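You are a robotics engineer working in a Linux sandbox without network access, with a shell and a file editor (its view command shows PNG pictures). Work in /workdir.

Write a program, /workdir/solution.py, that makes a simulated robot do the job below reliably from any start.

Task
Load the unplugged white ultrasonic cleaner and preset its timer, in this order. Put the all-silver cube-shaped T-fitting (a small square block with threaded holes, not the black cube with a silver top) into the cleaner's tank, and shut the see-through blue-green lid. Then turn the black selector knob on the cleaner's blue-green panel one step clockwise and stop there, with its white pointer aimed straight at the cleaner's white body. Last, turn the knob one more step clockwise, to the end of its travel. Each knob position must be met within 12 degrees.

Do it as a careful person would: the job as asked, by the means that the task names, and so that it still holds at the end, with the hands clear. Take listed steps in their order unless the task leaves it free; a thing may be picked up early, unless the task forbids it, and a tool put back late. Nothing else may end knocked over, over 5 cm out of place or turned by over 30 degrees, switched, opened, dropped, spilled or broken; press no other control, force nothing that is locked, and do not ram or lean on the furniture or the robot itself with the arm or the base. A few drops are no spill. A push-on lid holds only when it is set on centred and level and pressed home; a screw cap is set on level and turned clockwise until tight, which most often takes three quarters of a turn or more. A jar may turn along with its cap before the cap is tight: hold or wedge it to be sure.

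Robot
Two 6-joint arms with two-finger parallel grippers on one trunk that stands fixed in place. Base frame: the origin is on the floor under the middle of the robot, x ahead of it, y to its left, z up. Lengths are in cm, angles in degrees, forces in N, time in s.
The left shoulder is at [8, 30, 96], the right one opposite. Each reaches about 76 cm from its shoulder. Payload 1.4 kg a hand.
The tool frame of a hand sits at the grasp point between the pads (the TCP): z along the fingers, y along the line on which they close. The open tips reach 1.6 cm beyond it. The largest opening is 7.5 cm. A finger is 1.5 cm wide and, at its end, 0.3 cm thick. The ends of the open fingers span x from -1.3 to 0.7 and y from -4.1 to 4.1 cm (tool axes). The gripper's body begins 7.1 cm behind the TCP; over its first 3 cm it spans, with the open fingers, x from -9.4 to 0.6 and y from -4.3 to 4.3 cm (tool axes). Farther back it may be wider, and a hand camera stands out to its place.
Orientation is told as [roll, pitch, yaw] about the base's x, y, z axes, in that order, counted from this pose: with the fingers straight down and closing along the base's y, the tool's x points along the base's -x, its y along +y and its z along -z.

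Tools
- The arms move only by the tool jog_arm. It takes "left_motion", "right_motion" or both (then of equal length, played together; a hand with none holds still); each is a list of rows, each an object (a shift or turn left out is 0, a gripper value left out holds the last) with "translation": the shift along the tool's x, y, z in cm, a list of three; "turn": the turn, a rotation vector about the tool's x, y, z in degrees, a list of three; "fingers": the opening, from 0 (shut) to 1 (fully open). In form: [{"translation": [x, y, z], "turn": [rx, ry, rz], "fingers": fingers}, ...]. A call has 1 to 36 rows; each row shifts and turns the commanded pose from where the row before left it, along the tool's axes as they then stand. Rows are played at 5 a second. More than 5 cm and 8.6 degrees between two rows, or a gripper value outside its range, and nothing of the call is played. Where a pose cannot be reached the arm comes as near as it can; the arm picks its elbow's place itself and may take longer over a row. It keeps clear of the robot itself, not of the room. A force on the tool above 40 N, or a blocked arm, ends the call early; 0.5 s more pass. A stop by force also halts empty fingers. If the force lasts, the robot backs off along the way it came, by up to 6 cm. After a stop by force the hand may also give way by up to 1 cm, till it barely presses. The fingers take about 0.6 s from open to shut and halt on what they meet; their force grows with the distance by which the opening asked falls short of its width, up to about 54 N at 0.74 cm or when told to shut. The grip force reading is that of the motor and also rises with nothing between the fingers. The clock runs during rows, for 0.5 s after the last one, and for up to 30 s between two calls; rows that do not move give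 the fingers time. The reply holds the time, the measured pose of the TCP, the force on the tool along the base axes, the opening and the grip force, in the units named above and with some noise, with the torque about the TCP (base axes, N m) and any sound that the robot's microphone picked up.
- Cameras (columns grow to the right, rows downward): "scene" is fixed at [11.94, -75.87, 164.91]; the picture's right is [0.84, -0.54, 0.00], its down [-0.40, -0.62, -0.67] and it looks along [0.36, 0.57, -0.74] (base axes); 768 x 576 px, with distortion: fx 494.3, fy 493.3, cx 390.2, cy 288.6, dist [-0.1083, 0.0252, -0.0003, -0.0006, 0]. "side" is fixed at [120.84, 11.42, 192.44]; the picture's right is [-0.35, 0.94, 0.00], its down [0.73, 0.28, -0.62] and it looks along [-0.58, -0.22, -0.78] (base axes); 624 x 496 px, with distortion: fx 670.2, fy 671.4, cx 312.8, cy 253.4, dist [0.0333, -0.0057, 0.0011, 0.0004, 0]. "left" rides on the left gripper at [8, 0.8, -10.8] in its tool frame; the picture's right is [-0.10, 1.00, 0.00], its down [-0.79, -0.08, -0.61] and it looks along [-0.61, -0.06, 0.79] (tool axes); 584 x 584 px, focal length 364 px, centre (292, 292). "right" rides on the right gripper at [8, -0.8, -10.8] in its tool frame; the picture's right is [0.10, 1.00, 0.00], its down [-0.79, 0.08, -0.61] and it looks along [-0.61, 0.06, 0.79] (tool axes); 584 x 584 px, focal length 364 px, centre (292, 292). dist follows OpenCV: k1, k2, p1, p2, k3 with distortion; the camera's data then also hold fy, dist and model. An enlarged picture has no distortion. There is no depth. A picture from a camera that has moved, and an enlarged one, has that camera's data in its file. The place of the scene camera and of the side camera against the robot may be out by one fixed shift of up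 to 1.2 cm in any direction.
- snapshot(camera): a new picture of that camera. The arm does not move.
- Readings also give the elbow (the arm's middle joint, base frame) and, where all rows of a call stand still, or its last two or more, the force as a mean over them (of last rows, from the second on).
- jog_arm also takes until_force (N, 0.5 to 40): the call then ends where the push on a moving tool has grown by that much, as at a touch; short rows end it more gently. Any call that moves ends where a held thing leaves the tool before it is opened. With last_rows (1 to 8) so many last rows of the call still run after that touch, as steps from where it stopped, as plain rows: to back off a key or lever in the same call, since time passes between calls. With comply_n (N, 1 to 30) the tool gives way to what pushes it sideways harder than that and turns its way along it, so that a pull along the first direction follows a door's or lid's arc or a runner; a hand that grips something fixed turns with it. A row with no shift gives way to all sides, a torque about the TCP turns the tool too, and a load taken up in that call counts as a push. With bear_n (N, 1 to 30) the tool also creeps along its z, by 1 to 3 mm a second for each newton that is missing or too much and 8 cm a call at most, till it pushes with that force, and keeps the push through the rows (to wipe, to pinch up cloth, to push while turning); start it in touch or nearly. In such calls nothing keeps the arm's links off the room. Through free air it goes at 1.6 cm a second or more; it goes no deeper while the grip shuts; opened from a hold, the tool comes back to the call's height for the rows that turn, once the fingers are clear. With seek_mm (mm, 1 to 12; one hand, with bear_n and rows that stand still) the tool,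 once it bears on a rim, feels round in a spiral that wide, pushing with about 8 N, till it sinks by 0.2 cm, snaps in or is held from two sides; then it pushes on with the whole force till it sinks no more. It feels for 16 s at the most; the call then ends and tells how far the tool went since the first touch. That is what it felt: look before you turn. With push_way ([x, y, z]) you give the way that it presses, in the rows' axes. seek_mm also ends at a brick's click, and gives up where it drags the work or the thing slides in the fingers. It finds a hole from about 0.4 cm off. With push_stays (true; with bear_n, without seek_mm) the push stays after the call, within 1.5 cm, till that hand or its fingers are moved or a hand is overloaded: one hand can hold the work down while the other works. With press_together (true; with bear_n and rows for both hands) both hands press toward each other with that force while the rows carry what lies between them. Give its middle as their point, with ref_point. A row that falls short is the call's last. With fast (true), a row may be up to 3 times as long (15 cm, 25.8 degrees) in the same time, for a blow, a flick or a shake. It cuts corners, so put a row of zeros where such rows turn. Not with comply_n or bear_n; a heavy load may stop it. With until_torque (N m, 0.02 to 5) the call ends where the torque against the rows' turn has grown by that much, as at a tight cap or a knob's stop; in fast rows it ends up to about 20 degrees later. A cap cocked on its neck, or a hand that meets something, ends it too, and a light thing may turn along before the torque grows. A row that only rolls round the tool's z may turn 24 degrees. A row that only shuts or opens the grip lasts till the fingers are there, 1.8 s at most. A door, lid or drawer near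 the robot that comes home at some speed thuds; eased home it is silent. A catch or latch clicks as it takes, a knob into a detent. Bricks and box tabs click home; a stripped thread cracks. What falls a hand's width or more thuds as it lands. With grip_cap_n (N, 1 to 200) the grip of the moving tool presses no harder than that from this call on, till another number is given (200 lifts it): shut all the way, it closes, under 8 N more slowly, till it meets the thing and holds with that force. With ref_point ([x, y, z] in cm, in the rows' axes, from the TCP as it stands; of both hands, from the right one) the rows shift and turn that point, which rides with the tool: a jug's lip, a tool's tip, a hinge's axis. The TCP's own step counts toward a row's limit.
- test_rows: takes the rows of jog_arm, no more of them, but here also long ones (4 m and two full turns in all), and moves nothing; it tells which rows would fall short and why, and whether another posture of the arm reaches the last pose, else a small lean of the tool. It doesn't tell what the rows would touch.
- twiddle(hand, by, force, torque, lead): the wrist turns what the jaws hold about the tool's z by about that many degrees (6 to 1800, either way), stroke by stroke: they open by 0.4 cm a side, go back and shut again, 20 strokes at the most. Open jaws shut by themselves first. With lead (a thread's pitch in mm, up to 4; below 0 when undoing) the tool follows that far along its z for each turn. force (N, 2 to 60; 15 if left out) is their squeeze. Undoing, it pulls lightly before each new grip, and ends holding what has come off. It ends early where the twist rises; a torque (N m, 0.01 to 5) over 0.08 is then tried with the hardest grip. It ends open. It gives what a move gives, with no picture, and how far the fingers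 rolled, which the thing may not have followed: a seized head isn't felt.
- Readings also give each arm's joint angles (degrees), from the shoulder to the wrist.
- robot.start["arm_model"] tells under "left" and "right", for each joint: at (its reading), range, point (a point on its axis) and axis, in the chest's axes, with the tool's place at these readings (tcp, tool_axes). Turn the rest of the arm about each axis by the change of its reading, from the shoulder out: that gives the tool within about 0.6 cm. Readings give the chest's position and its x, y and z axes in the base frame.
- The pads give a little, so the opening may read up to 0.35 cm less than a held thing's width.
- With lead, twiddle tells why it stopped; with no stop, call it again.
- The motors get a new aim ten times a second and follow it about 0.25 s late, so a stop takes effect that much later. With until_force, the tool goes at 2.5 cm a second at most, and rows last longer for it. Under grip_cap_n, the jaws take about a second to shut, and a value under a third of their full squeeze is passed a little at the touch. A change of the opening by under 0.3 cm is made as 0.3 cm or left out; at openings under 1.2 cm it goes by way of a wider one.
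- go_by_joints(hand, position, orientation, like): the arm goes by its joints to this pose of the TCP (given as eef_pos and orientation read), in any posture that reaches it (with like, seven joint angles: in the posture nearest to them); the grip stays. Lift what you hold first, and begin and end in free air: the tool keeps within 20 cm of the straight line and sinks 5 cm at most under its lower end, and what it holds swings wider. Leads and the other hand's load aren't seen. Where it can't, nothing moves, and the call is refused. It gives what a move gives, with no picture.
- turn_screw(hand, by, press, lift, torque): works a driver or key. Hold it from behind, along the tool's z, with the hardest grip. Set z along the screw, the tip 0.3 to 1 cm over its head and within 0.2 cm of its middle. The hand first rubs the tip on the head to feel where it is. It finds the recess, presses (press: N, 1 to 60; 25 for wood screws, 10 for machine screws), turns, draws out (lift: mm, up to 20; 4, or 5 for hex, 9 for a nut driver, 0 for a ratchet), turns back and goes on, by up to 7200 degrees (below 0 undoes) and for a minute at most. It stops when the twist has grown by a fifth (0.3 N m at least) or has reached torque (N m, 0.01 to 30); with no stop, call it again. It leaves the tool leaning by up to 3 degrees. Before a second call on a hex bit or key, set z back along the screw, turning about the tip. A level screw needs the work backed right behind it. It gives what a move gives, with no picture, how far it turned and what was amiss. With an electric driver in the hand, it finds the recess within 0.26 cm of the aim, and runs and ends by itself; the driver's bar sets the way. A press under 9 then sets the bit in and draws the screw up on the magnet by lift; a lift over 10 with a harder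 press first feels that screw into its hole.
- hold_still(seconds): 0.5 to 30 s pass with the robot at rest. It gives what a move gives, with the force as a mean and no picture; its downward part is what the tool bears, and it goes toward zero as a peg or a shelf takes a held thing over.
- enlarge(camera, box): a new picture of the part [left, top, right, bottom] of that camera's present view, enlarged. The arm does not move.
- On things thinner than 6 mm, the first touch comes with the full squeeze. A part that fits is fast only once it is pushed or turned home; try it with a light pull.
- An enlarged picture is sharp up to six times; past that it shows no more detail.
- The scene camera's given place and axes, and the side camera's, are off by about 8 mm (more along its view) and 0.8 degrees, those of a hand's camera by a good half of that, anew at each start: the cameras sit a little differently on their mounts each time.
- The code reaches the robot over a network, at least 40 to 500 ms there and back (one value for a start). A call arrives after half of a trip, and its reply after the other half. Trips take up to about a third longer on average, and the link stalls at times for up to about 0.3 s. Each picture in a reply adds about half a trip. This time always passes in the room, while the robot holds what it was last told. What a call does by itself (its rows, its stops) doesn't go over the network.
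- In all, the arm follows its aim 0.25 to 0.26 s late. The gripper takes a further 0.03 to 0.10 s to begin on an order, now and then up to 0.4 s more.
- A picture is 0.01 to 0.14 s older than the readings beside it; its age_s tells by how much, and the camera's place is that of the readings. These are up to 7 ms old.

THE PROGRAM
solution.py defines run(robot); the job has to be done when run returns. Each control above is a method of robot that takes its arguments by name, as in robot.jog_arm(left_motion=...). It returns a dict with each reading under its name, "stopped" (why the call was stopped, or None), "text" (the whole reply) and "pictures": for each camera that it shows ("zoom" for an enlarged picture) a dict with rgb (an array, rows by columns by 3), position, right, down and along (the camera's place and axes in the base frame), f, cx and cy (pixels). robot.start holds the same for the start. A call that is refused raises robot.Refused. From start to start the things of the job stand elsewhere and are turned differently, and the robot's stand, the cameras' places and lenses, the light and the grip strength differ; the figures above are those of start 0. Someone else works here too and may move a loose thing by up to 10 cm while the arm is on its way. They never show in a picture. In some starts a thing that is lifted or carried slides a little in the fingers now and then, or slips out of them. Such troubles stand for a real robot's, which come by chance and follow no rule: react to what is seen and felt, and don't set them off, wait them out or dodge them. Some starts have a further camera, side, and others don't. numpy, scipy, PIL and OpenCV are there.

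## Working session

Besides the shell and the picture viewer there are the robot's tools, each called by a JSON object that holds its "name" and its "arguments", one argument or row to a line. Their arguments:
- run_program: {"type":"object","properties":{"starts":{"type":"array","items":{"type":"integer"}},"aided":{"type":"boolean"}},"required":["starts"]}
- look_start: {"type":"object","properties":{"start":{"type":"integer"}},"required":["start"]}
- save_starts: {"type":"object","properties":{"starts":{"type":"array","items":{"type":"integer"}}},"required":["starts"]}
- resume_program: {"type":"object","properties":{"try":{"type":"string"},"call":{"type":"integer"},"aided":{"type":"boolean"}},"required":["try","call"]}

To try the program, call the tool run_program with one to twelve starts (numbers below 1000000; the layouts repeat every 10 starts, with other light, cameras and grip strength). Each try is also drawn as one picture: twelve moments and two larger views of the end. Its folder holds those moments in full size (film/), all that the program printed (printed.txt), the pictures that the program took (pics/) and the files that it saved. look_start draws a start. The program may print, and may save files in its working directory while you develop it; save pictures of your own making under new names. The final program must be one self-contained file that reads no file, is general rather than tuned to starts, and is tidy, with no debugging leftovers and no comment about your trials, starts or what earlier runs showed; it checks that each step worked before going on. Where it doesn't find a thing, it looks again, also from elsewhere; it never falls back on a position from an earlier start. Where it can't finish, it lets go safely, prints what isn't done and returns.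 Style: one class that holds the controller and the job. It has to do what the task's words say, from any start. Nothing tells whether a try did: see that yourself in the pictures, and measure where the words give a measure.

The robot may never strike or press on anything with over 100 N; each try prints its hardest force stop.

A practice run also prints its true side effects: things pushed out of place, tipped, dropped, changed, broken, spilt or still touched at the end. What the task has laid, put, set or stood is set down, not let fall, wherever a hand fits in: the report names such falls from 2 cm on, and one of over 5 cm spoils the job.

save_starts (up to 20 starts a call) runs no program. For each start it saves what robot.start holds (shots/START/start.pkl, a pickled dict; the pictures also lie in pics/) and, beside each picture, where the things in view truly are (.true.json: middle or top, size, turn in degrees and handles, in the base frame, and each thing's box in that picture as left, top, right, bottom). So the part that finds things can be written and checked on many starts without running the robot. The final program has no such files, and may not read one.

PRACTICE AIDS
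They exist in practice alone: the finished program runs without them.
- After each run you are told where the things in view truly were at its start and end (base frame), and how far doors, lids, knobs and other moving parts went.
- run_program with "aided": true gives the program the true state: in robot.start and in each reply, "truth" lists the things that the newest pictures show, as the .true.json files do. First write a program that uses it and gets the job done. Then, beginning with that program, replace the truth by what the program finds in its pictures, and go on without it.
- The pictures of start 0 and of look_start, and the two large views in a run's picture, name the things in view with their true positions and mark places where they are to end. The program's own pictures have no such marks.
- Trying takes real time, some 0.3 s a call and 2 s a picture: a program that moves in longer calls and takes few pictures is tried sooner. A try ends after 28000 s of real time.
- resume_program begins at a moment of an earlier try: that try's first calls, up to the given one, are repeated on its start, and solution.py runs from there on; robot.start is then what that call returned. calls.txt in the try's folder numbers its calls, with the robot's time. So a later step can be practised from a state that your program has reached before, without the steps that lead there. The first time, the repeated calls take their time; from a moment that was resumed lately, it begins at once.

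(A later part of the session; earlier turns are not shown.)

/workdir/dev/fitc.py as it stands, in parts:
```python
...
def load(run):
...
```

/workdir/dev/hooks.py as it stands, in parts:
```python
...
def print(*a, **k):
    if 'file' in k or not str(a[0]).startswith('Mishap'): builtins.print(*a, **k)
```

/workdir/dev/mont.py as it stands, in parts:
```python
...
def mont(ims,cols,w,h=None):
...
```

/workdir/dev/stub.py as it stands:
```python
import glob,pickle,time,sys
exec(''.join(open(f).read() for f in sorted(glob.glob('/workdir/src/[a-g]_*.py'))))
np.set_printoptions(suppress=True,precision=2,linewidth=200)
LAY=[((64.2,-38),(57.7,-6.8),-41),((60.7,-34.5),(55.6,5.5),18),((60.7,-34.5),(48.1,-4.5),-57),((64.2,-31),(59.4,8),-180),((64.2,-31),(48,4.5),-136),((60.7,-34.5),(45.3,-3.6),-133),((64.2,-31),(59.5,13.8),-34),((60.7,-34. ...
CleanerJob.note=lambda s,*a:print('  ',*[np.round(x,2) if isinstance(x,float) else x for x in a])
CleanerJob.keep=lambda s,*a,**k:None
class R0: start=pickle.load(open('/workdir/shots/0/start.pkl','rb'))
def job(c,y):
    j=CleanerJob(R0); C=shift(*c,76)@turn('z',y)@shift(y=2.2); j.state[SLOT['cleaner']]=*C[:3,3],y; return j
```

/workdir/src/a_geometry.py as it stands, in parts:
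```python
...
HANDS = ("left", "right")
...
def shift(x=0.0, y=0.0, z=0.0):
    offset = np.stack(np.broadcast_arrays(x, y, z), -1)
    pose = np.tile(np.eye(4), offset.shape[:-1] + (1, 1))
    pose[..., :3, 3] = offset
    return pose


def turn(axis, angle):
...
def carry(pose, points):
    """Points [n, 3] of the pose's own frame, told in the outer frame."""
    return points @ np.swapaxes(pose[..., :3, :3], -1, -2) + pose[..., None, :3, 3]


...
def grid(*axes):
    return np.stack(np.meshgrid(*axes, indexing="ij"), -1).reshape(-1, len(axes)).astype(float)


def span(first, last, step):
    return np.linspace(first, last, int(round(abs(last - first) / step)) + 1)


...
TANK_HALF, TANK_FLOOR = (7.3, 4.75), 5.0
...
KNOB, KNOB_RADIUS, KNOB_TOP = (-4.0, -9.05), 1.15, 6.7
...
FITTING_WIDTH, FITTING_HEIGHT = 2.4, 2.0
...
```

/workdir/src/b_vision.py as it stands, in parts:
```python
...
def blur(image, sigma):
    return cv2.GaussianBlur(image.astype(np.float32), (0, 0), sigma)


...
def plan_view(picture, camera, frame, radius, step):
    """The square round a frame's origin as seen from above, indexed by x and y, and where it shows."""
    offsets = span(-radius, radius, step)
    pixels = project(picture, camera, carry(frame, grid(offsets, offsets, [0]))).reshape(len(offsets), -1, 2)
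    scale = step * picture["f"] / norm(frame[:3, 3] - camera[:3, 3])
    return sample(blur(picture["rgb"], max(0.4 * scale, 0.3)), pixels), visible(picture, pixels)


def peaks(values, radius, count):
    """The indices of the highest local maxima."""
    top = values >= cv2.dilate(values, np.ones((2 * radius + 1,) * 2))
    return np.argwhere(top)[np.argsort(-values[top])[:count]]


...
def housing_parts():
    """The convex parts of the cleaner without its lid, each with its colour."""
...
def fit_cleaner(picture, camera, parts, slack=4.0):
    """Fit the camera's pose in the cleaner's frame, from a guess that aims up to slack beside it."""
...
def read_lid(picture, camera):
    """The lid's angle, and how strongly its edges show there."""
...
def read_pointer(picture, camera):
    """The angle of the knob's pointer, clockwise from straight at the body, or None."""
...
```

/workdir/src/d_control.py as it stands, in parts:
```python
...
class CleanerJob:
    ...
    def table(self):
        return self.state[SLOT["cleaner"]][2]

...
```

View /workdir/dev/m0.png

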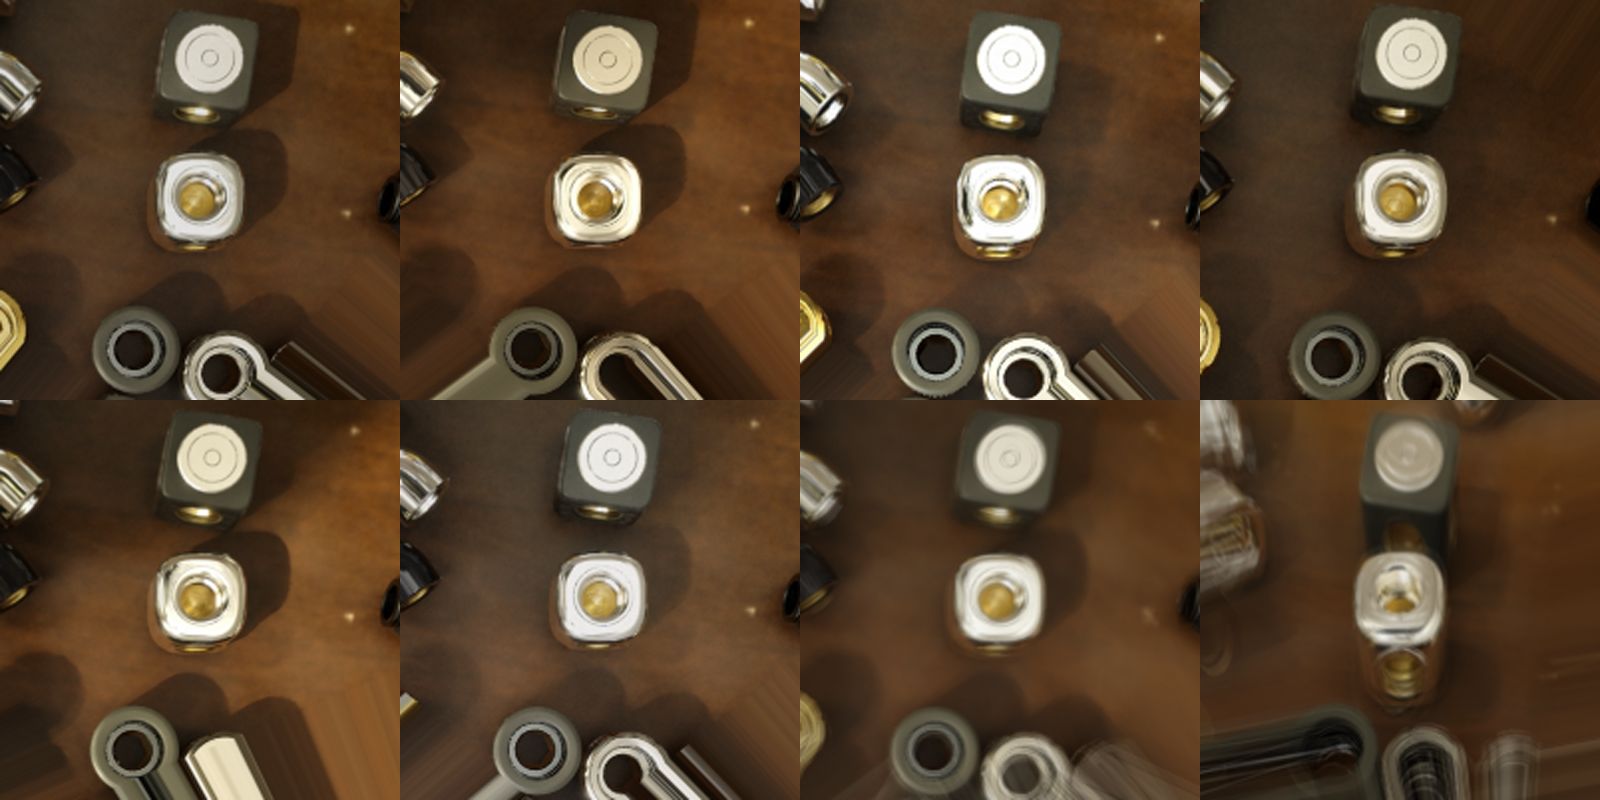

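```bash
cd /workdir && cat > src/c_fitting.py <<'E'

# ---------------------------------------------------------------- seeing the fitting
# Its sides mirror the table, but the face on top shows as a bright rounded rectangle, while the
# tops of the other fittings are round. A face is told by its half sizes, the darkness of its
# threaded hole and its height over the table.

UPRIGHT = [((1.06, 1.06), 0.6, FITTING_HEIGHT)]
TUMBLED = UPRIGHT + [((1.06, 1.06), 0, FITTING_HEIGHT),
                     ((1.05, 0.9), 0.7, FITTING_WIDTH), ((1.05, 0.9), 0, FITTING_WIDTH)]
ROUND_TOPS = [(0.82, 0), (0.92, 0), (0.9, 1), (1.1, 1)]
HOLE_RADIUS, PATTERN_RADIUS = 0.56, 1.8
Sighting = namedtuple("Sighting", "score pose face")


def face_pattern(half, hole, step, heading=0.0, power=2.0):
    offsets = span(-PATTERN_RADIUS, PATTERN_RADIUS, step)
    points = carry(turn("z", -heading), grid(offsets, offsets, [0]))[:, :2].reshape(len(offsets), -1, 2)
    face = (0.5 + (1 - norm(points / half, power, axis=-1)) / 0.25).clip(0, 1)
    return (face - hole * (0.5 + (HOLE_RADIUS - norm(points, axis=-1)) / 0.3).clip(0, 1)).astype(np.float32)


def sight_fitting(picture, camera, centre, radius, faces, step=0.1, count=1):
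    """The places within a radius of a point on the table that look most like the fitting."""
    found, rim = [], round(PATTERN_RADIUS / step)
    for face in faces:
        half, hole, height = face
        view, seen = plan_view(picture, camera, shift(*centre) @ shift(z=height - 0.1), radius + PATTERN_RADIUS, step)
        silver = view.min(-1)**GAMMA / 150**(GAMMA - 1)
        headings = np.arange(0, 90 if half[0] == half[1] else 180, 50 * step)
        square, circular = (
            np.array([cv2.matchTemplate(silver, pattern, cv2.TM_CCOEFF_NORMED) for pattern in patterns])
            for patterns in ([face_pattern(half, hole, step, heading, 3.5) for heading in headings],
                             [face_pattern(*top, step) for top in ROUND_TOPS]))
        scores = square.max(0) - 3 * (cv2.dilate(circular.max(0), np.ones((3, 3))) - square.max(0)).clip(0)
        contrast = np.sqrt((blur(silver**2, 1 / step) - blur(silver, 1 / step)**2).clip(0))
        seen = cv2.erode(seen.astype(np.uint8), np.ones((rim, rim)))
        scores *= (seen * (contrast / 15).clip(0, 1))[rim:-rim, rim:-rim]
        for i, j in peaks(scores, rim // 2, count):
            place = centre + [i * step - radius, j * step - radius, 0]
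            found.append(Sighting(scores[i, j], shift(*place) @ turn("z", headings[square[:, i, j].argmax()]), face))
    return sorted(found, key=lambda sighting: -sighting.score)[:count]

E
cat > dev/t_fp.py <<'E'
exec(open('dev/stub.py').read())
GAMMA=float(sys.argv[1])
res={}
for r in sorted(glob.glob('runs/010_*'))+sorted(glob.glob('runs/01[2-9]_*')):
    K=pickle.load(open(r+'/kept.pkl','rb'))
    for i,k in enumerate(K[:30]):
        if k['picture']['camera'] not in HANDS or k['kind']=='tank': continue
        t=k['truth'].get('tee fitting')
        c=k['pose'][:3,3]+k['pose'][:3,2]*(78-k['pose'][2,3])/k['pose'][2,2]; c[2]=76
        for nm,F in (('up',UPRIGHT),('tum',TUMBLED)):
            S=sight_fitting(k['picture'],k['pose'],c,25 if k['kind'] in('cleaner','whole') else 9,F,.1,6)
            for s in S:
                true=norm(s.pose[:2,3]-t['centre'][:2])<2.1
                if k['kind']=='cleaner' and norm(s.pose[:2,3]-t['centre'][:2])<7: continue
                if true and t['tilt']>20 and nm=='up': continue
                d=res.setdefault((nm,k['kind'],bool(true)),{}); d.setdefault(f'{r[-2:]}:{i}',s.score)
for k in sorted(res):
    v=sorted(res[k].items(),key=lambda a:a[1]*(1 if k[2] else -1))[:7]; print(k,*[f'{a}={b:.2f}' for a,b in v])
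E
(python3 dev/t_fp.py 1 > /tmp/a1 & python3 dev/t_fp.py 1.5 > /tmp/a2; wait); cat /tmp/a1; echo; cat /tmp/a2
```

```text
('tum', 'cleaner', False) 18:15=0.95 19:22=0.94 19:19=0.94 13:19=0.94 19:26=0.92 11:5=0.91 13:20=0.91
('tum', 'near', False) 17:10=0.67 15:10=0.66 11:10=0.66 19:10=0.65 13:24=0.54 16:28=0.34 14:26=0.30
('tum', 'near', True) 13:24=0.04 17:10=0.39 11:10=0.82
('tum', 'tee', False) 17:17=0.86 19:17=0.81 15:17=0.72 10:9=0.71 11:9=0.70 14:25=0.70 19:9=0.69
('tum', 'tee', True) 18:19=0.18 14:17=0.45 16:17=0.65 14:25=0.74 13:23=0.93 16:27=0.96
('tum', 'whole', False) 19:16=0.87 13:8=0.87 17:16=0.86 15:16=0.85 18:18=0.84 18:8=0.84 14:8=0.84
('tum', 'whole', True) 15:8=0.89 15:16=0.90 16:16=0.90 13:22=0.90 17:8=0.90 14:24=0.91 13:8=0.91
('up', 'cleaner', False) 11:5=0.88 19:5=0.80 19:26=0.78 11:11=0.77 19:19=0.76 16:5=0.75 13:20=0.74
('up', 'near', False) 13:24=0.41 16:28=0.26 15:10=0.22 14:26=0.20 19:10=0.19 11:10=0.15 18:20=0.11
('up', 'near', True) 13:24=0.04 17:10=0.15 11:10=0.82
('up', 'tee', False) 17:9=0.53 11:9=0.53 13:23=0.48 19:17=0.46 16:9=0.45 13:9=0.44 19:9=0.43
('up', 'tee', True) 18:19=0.14 19:17=0.14 14:9=0.23 14:17=0.23 16:17=0.63 14:25=0.74 13:23=0.93
('up', 'whole', False) 18:18=0.84 17:8=0.78 19:16=0.78 17:16=0.77 16:8=0.75 19:8=0.74 16:16=0.71
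('up', 'whole', True) 10:8=0.89 15:8=0.89 15:16=0.90 16:16=0.90 13:22=0.90 17:8=0.90 14:24=0.91

('tum', 'cleaner', False) 19:19=0.94 19:22=0.94 19:5=0.93 13:19=0.93 11:5=0.92 18:15=0.92 13:20=0.92
('tum', 'near', False) 15:10=0.63 13:24=0.62 17:10=0.62 11:10=0.62 19:10=0.61 16:28=0.38 14:26=0.21
('tum', 'near', True) 13:24=0.05 17:10=0.37 11:10=0.77
('tum', 'tee', False) 17:17=0.78 19:17=0.76 15:17=0.69 17:9=0.66 13:9=0.64 11:9=0.63 14:25=0.63
('tum', 'tee', True) 18:19=0.17 14:17=0.42 16:17=0.63 14:25=0.71 13:23=0.88 16:27=0.93
('tum', 'whole', False) 13:8=0.86 18:18=0.85 19:16=0.85 15:16=0.83 18:8=0.82 14:8=0.81 17:16=0.81
('tum', 'whole', True) 13:22=0.84 14:24=0.84 14:16=0.86 15:8=0.86 14:8=0.87 15:16=0.87 17:8=0.89
('up', 'cleaner', False) 11:5=0.88 19:26=0.80 19:5=0.80 11:11=0.79 16:5=0.78 19:19=0.78 17:5=0.76
('up', 'near', False) 13:24=0.48 16:28=0.26 15:10=0.23 14:26=0.21 19:10=0.21 11:10=0.12 17:10=0.11
('up', 'near', True) 13:24=0.05 17:10=0.15 11:10=0.77
('up', 'tee', False) 13:23=0.56 17:9=0.53 19:17=0.51 11:9=0.51 13:9=0.44 14:25=0.44 16:9=0.44
('up', 'tee', True) 19:17=0.13 18:19=0.14 14:17=0.21 14:9=0.23 16:17=0.61 14:25=0.71 13:23=0.87
('up', 'whole', False) 18:18=0.84 17:8=0.75 17:16=0.74 16:8=0.69 19:8=0.69 19:16=0.68 16:16=0.67
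('up', 'whole', True) 10:8=0.82 15:8=0.83 15:16=0.83 13:22=0.84 14:24=0.84 14:8=0.85 14:16=0.86
```

```bash
cd /workdir && python3 - <<'E'
s=open('dev/t_fp.py').read()
s=s.replace("; c[2]=76\n","\n        if k['kind'] in('tee','near'): c=np.array(t['centre'])\n        c[2]=76\n")
s=s.replace("res={}","res={};ims=[];sys.path.insert(0,'dev'); from mont import mont")
s=s.replace("                d=res","""                if not true and s.score>(.8 if nm=='up' else .87):
                    im=plan_view(k['picture'],k['pose'],s.pose@shift(z=s.face[2]),5,.05)[0][...,::-1].astype(np.uint8).copy(); cv2.putText(im,f'{nm} {s.score:.2f} {s.pose[0,3]:.0f},{s.pose[1,3]:.0f}',(2,15),0,.55,(0,255,0),2); ims.append(im)
                d=res""")
s+="cv2.imwrite('dev/m0.png',mont(ims[:40],8,200,200))\n"
open('dev/t_fp.py','w').write(s)
E
python3 dev/t_fp.py 1.2
```

```text
('tum', 'cleaner', False) 18:15=0.95 19:22=0.94 19:19=0.94 13:19=0.93 19:5=0.93 19:26=0.92 11:5=0.92
('tum', 'near', False) 14:10=0.82 14:26=0.81 14:18=0.81 13:10=0.74 17:18=0.71 19:18=0.69 10:10=0.67
('tum', 'near', True) 15:10=0.28 19:10=0.42 14:10=0.81 14:18=0.81 14:26=0.81 15:18=0.83 16:18=0.83
('tum', 'tee', False) 17:17=0.82 19:17=0.78 15:17=0.71 10:9=0.69 17:9=0.68 11:9=0.67 19:9=0.66
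('tum', 'tee', True) 16:17=0.90 15:9=0.90 17:9=0.91 15:17=0.92 13:23=0.92 13:9=0.92 11:9=0.93
('tum', 'whole', False) 13:8=0.87 19:16=0.86 18:18=0.85 15:16=0.84 17:16=0.84 18:8=0.83 14:8=0.83
('tum', 'whole', True) 15:8=0.86 15:16=0.87 13:22=0.87 14:24=0.88 14:8=0.89 16:16=0.90 14:16=0.90
('up', 'cleaner', False) 11:5=0.88 19:5=0.80 19:26=0.79 11:11=0.78 19:19=0.77 16:5=0.76 17:5=0.75
('up', 'near', False) 14:26=0.81 14:18=0.79 14:10=0.78 13:24=0.45 15:18=0.37 16:28=0.34 16:18=0.28
('up', 'near', True) 14:10=0.18 15:10=0.21 14:18=0.29 14:26=0.29 19:10=0.42 16:18=0.82 15:18=0.83
('up', 'tee', False) 17:9=0.54 15:17=0.53 11:9=0.52 13:23=0.52 19:17=0.47 14:9=0.46 17:17=0.46
('up', 'tee', True) 16:17=0.90 15:9=0.90 17:9=0.91 15:17=0.92 13:23=0.92 13:9=0.92 11:9=0.92
('up', 'whole', False) 18:18=0.84 17:8=0.77 17:16=0.76 19:16=0.74 16:8=0.73 19:8=0.72 16:16=0.69
('up', 'whole', True) 10:8=0.86 15:8=0.86 15:16=0.87 13:22=0.87 14:24=0.88 14:8=0.89 16:16=0.90
```

View /workdir/dev/m0.png

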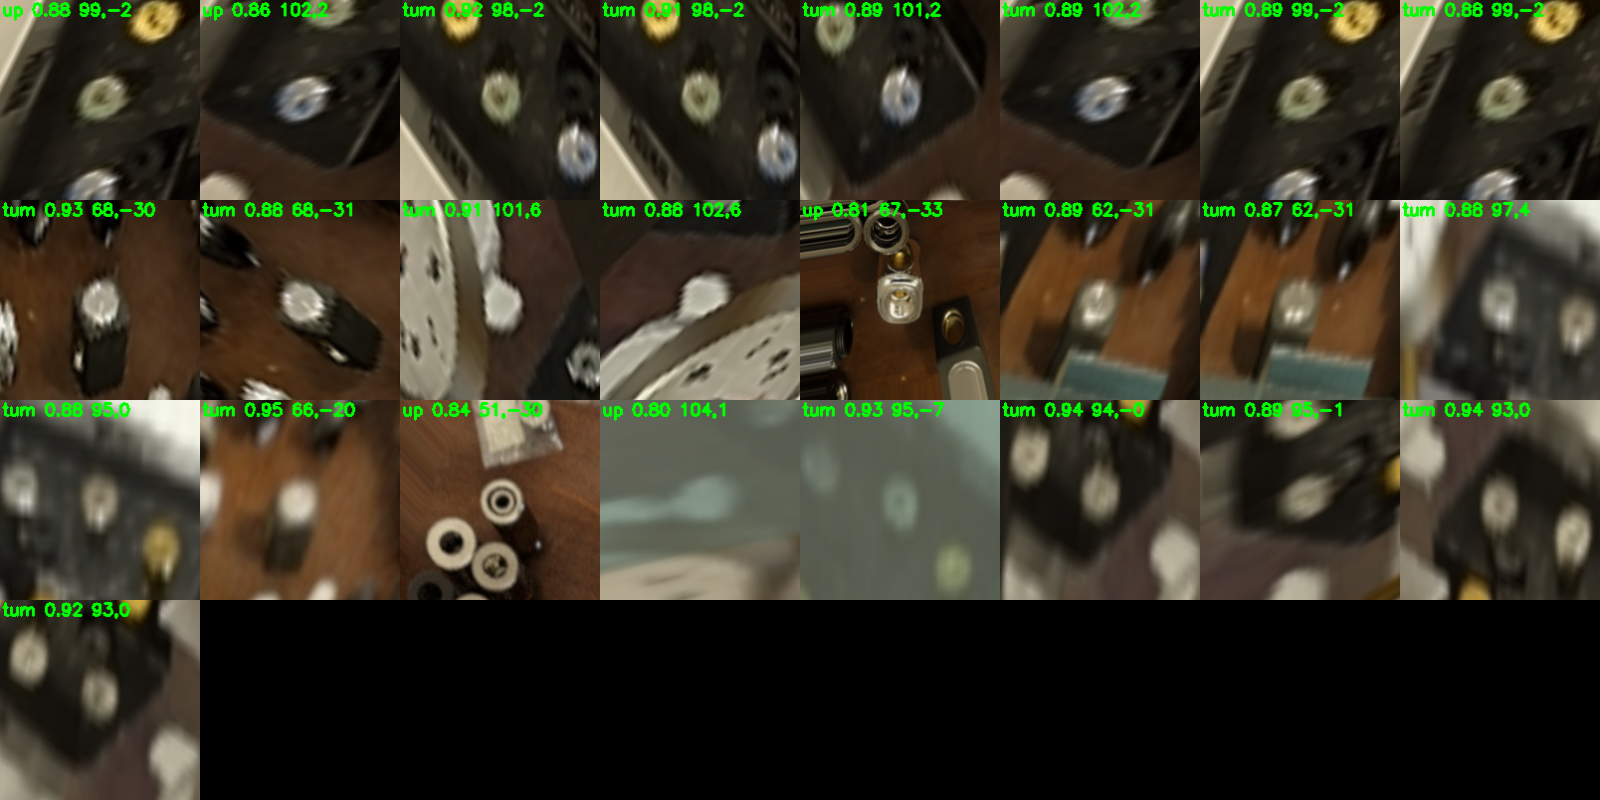

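```bash
cd /workdir && python3 - <<'E'
s=open('src/c_fitting.py').read()
s=s.replace("view.min(-1)**GAMMA / 150**(GAMMA - 1)","(view.min(-1) / 255)**1.2").replace("(contrast / 15)","(contrast / 0.05)")
s=s.rstrip('\n')+'''


def bare_table(view, step):
    """Where a plan view shows nothing but the table: smooth, and of the commonest hue near its middle."""
    logs = np.log(blur(view, 0.7) + 12)
    smooth = cv2.morphologyEx(logs, cv2.MORPH_GRADIENT, np.ones((3, 3))).max(-1) < 0.3
    hue = logs - logs.mean(-1, keepdims=True)
    central = norm(np.indices(smooth.shape) - len(view) // 2, axis=0) * step < 8
    return smooth & (norm(hue - np.median(hue[smooth & central], axis=0), axis=-1) < 0.2)

'''
open('src/c_fitting.py','w').write(s)
E
cat > dev/t_bare.py <<'E'
exec(open('dev/stub.py').read())
sys.path.insert(0,'dev'); from mont import mont
ims=[]
def show(k,rad,step,z):
    t=k['truth']['tee fitting']; v,seen=plan_view(k['picture'],k['pose'],shift(*t['centre'][:2],z),rad,step)
    b=bare_table(v,step)&seen; im=v[...,::-1].copy(); im[b]=im[b]*.7+[0,70,0]; ims.append(im.astype(np.uint8)[::-1,::-1].copy())
for r in ['010_start13','010_start16','010_start18','010_start15']:
    K=pickle.load(open(f'runs/{r}/kept.pkl','rb'))
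    for cam in ('scene','side'): show([k for k in K if k['kind']=='whole' and k['picture']['camera']==cam][0],45,.4,76)
    show([k for k in K if k['kind']=='whole' and k['picture']['camera']=='right'][0],30,.4,76)
    show([k for k in K if k['kind']=='tee' and k['picture']['camera']=='right'][-1],6,.15,77.5)
cv2.imwrite('dev/m0.png',mont(ims,4,400,400))
E
python3 dev/t_bare.py
```

```text
(no output)
```

View /workdir/dev/m0.png

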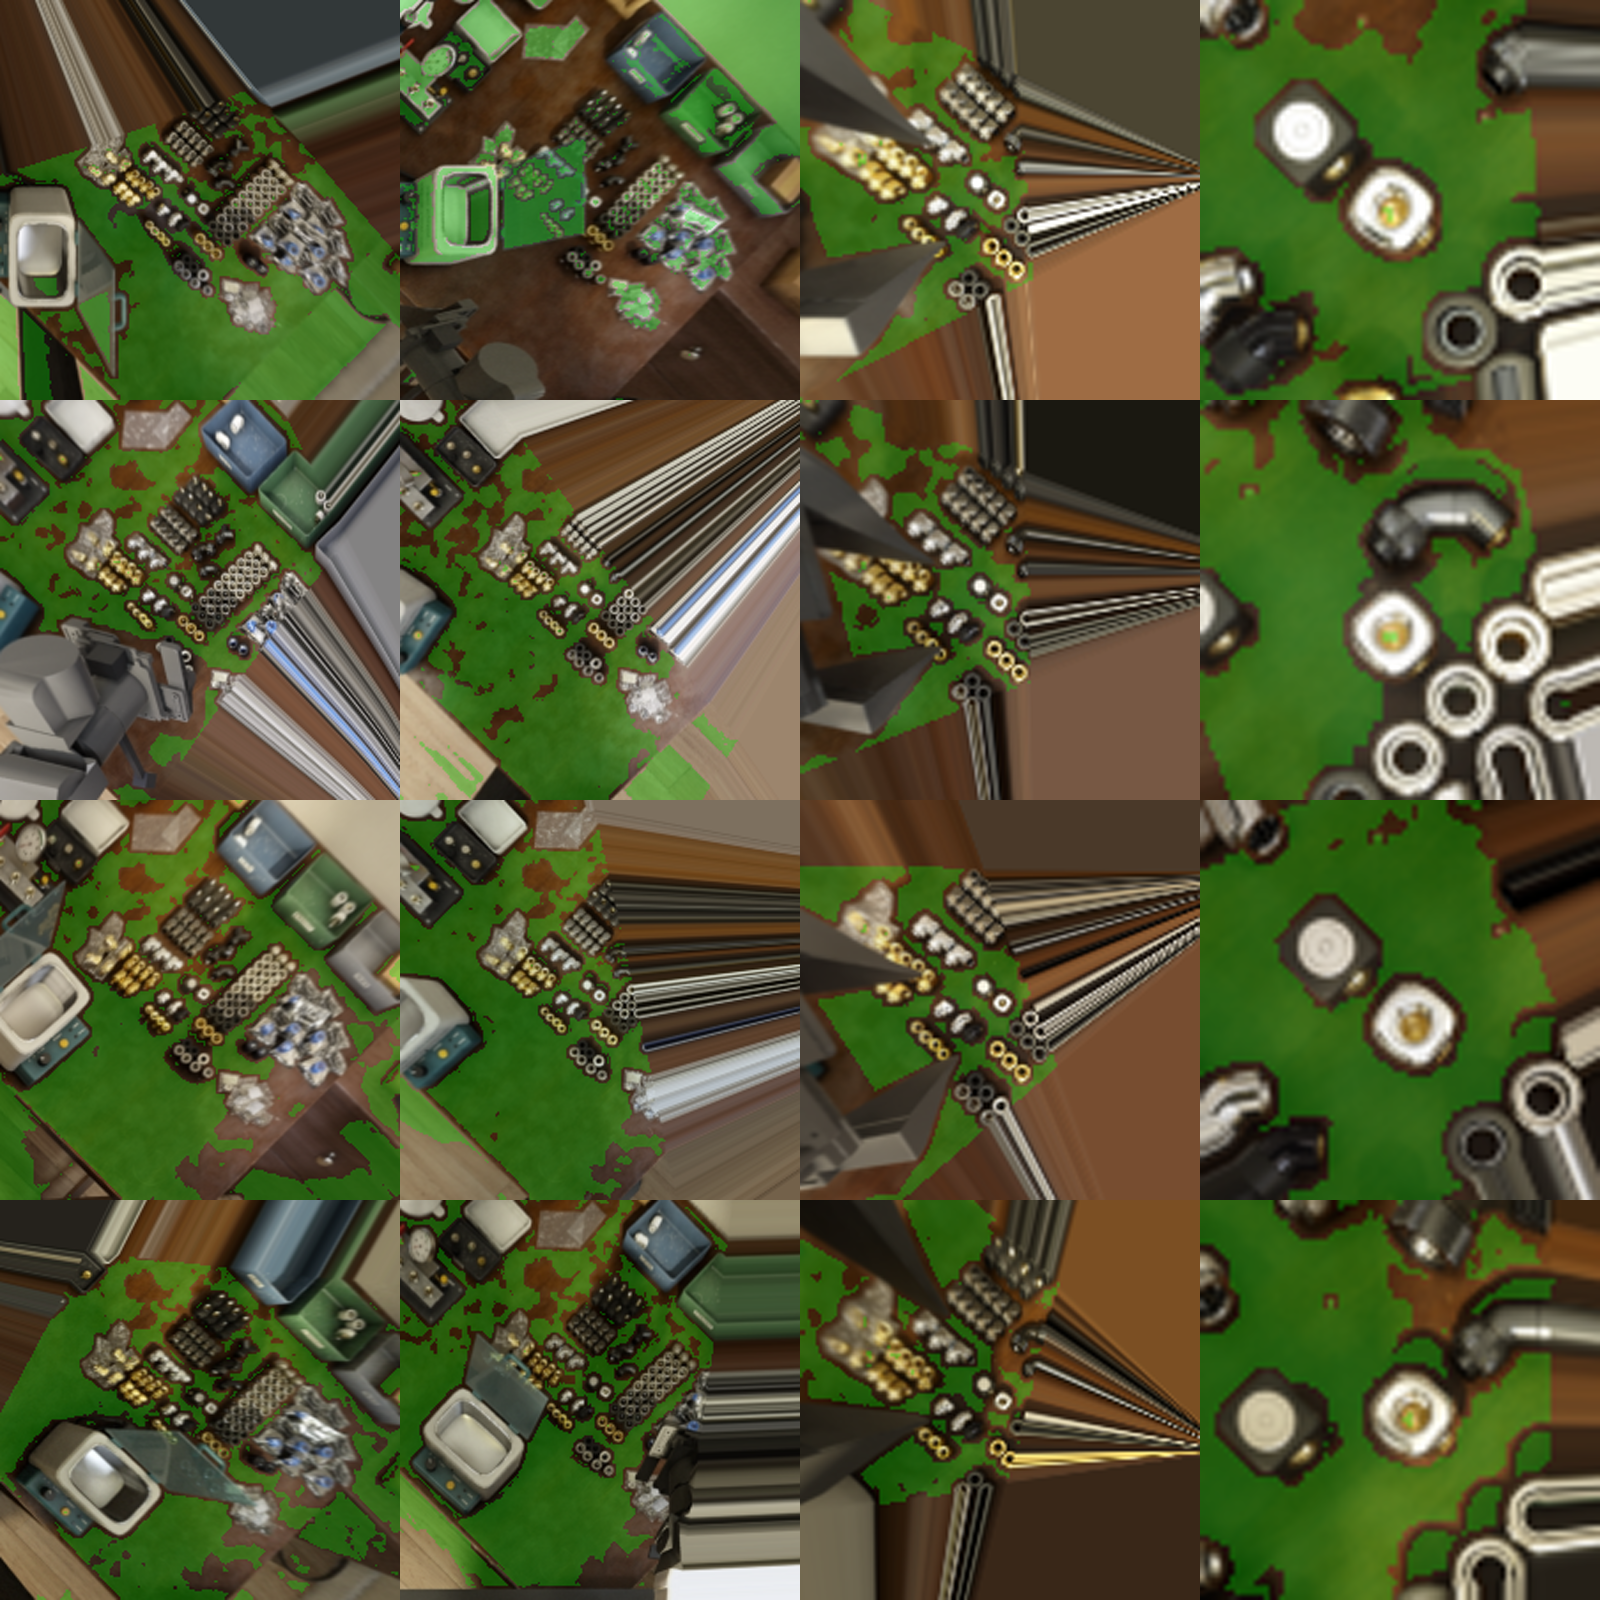

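```bash
cd /workdir && python3 - <<'E'
s=open('src/c_fitting.py').read()
s=s[:s.index('def bare_table')]+'''def bare_table(view, colour):
    """Where a plan view is smooth and of the table's colour, be it shaded or deeper."""
    def hue(logs):
        return logs - logs.mean(-1, keepdims=True)

    logs, table = np.log(blur(view, 0.7) + 12), np.log(colour + 12)
    smooth = cv2.morphologyEx(logs, cv2.MORPH_GRADIENT, np.ones((3, 3))).max(-1) < 0.3
    alike = np.min([norm(hue(logs) - depth * hue(table), axis=-1) for depth in (1, 1.4)], 0) < 0.2
    return smooth & alike & (logs.mean(-1) < table.mean() + 0.6)


def tank_contrast(picture, camera):
    """How strongly anything of the fitting's size stands out on the tank's smooth floor."""
    step = 0.08
    view, seen = plan_view(picture, camera, shift(z=TANK_FLOOR + FITTING_HEIGHT / 2), 8, step)
    slopes = np.gradient(np.log(blur(view, 0.7).min(-1) + 12))
    xx, xy, yy = (blur(slopes[i] * slopes[j], 0.6 / step) for i, j in ((0, 0), (0, 1), (1, 1)))
    across = np.sqrt(((xx + yy - np.hypot(xx - yy, 2 * xy)) / 2).clip(0))  # straight edges do not count
    places = np.moveaxis(np.indices(seen.shape), 0, -1) * step - 8
    floor = norm(places / np.subtract(TANK_HALF, 1.7), 4, axis=-1) < 1
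    return (across * floor * cv2.erode(seen.astype(np.uint8), np.ones((31, 31)))).max()

'''
open('src/c_fitting.py','w').write(s)
E
cat > dev/t_read.py <<'E'
exec(open('dev/stub.py').read())
o={}
for r in sorted(glob.glob('runs/010_*'))+['runs/008_start2']:
    K=pickle.load(open(r+'/kept.pkl','rb'))
    for i,k in enumerate(K):
        p=k['picture']; x,y,z,h=k['state'][-4:]; cam=inv(shift(x,y,z)@turn('z',h))@k['pose']; hand=p['camera'] in HANDS
        if k['kind']=='tank':
            cam,_,sh=fit_cleaner(p,cam,housing_parts(),2); o.setdefault(('full',hand),[]).append(f"{tank_contrast(p,cam):.3f}")
        if k['kind']=='cleaner' and i<8:
            o.setdefault(('empty',hand),[]).append(f"{tank_contrast(p,k['camera']):.3f}")
            o.setdefault(('lid',hand),[]).append("%.0f/%.2f"%read_lid(p,k['camera']))
        if r.endswith('008_start2') and i>12:
            if k['kind']=='cleaner': print(i,p['camera'],k['lid'],round(k['share'],2),"%.0f/%.2f"%read_lid(p,k['camera']))
            else: print(i,k['kind'],p['camera'],read_pointer(p,cam) if k['kind']=='knob' else '',[t.get('now') for t in k['truth'].values()])
for k in o: print(k,*o[k])
E
python3 dev/t_read.py
```

```text
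13 held right  [None, None, 105.0, -50.0, -0.0]
14 pre right  [None, None, 105.0, -50.0, -0.0]
15 tank right  [None, None, 105.0, -50.0, -0.0]
16 left 105.0 0.8 105/0.27
17 left 105.0 0.91 105/0.41
18 left 105.0 0.9 105/0.33
19 pre left  [None, None, 105.0, -50.0, -0.0, None]
20 lid scene  [None, None, -0.0, -50.0, -0.0, None, None]
21 knob right None [None, None, -0.0, -50.0, -0.0, None, None]
22 right 0 0.82 0/0.46
23 knob right None [None, None, -0.0, -50.0, -0.0, None, None]
24 knob right None [None, None, -0.0, -35.8, -0.0, None, None]
25 knob right None [None, None, -0.0, -4.4, -0.0, None, None]
26 knob right None [None, None, -0.0, 45.3, -0.0, None, None]
27 knob right None [None, None, -0.0, 50.0, -0.0, None, None]
28 knob scene None [None, None, -0.0, 50.0, -0.0, None, None]
('empty', False) 0.050 0.058 0.027 0.041 0.037 0.065 0.052 0.022 0.021 0.016
('lid', False) 105/0.47 105/0.43 105/0.44 105/0.44 105/0.52 103/0.40 105/0.35 105/0.49 105/0.41 105/0.52
('empty', True) 0.038 0.034 0.033 0.034 0.050 0.042 0.034 0.039 0.041 0.031 0.028 0.027 0.037 0.020 0.023 0.086 0.075 0.071 0.021 0.016 0.028 0.082 0.092 0.108 0.036 0.019 0.028 0.045 0.022 0.032
('lid', True) 104/0.37 105/0.44 104/0.40 105/0.26 104/0.39 105/0.38 105/0.15 105/0.23 105/0.41 105/0.41 105/0.19 105/0.25 105/0.40 105/0.11 105/0.30 104/0.42 104/0.49 104/0.41 49/0.19 105/0.39 105/0.36 103/0.39 104/0.42 105/0.35 104/0.34 104/0.32 105/0.32 104/0.42 104/0.43 105/0.45
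('full', True) 0.175 0.206 0.182 0.185 0.000
('full', False) 0.186 0.041 0.000 0.182 0.136 0.162 0.194 0.184
```

```bash
cd /workdir && cat > dev/t_knob.py <<'E'
exec(open('dev/stub.py').read())
sys.path.insert(0,'dev'); from mont import mont
ims=[]
for r in sys.argv[1:]:
    K=pickle.load(open(r+'/kept.pkl','rb'))
    for i,k in enumerate(K):
        if k['kind']!='knob': continue
        p=k['picture']; x,y,z,h=k['state'][-4:]; cam=inv(shift(x,y,z)@turn('z',h))@k['pose']
        v=plan_view(p,cam,shift(*KNOB,KNOB_TOP),1.8,.0125)[0][...,::-1].astype(np.uint8).copy(); a=read_pointer(p,cam)
        cv2.putText(v,f"{r[-3:]}:{i} {a if a is None else round(a,1)}",(3,22),0,.8,(0,255,0),2)
        ims+=[p['rgb'][...,::-1].copy(),v]
cv2.imwrite('dev/m0.png',mont(ims,8,220,220))
E
python3 dev/t_knob.py runs/008_start2
```

```text
(no output)
```

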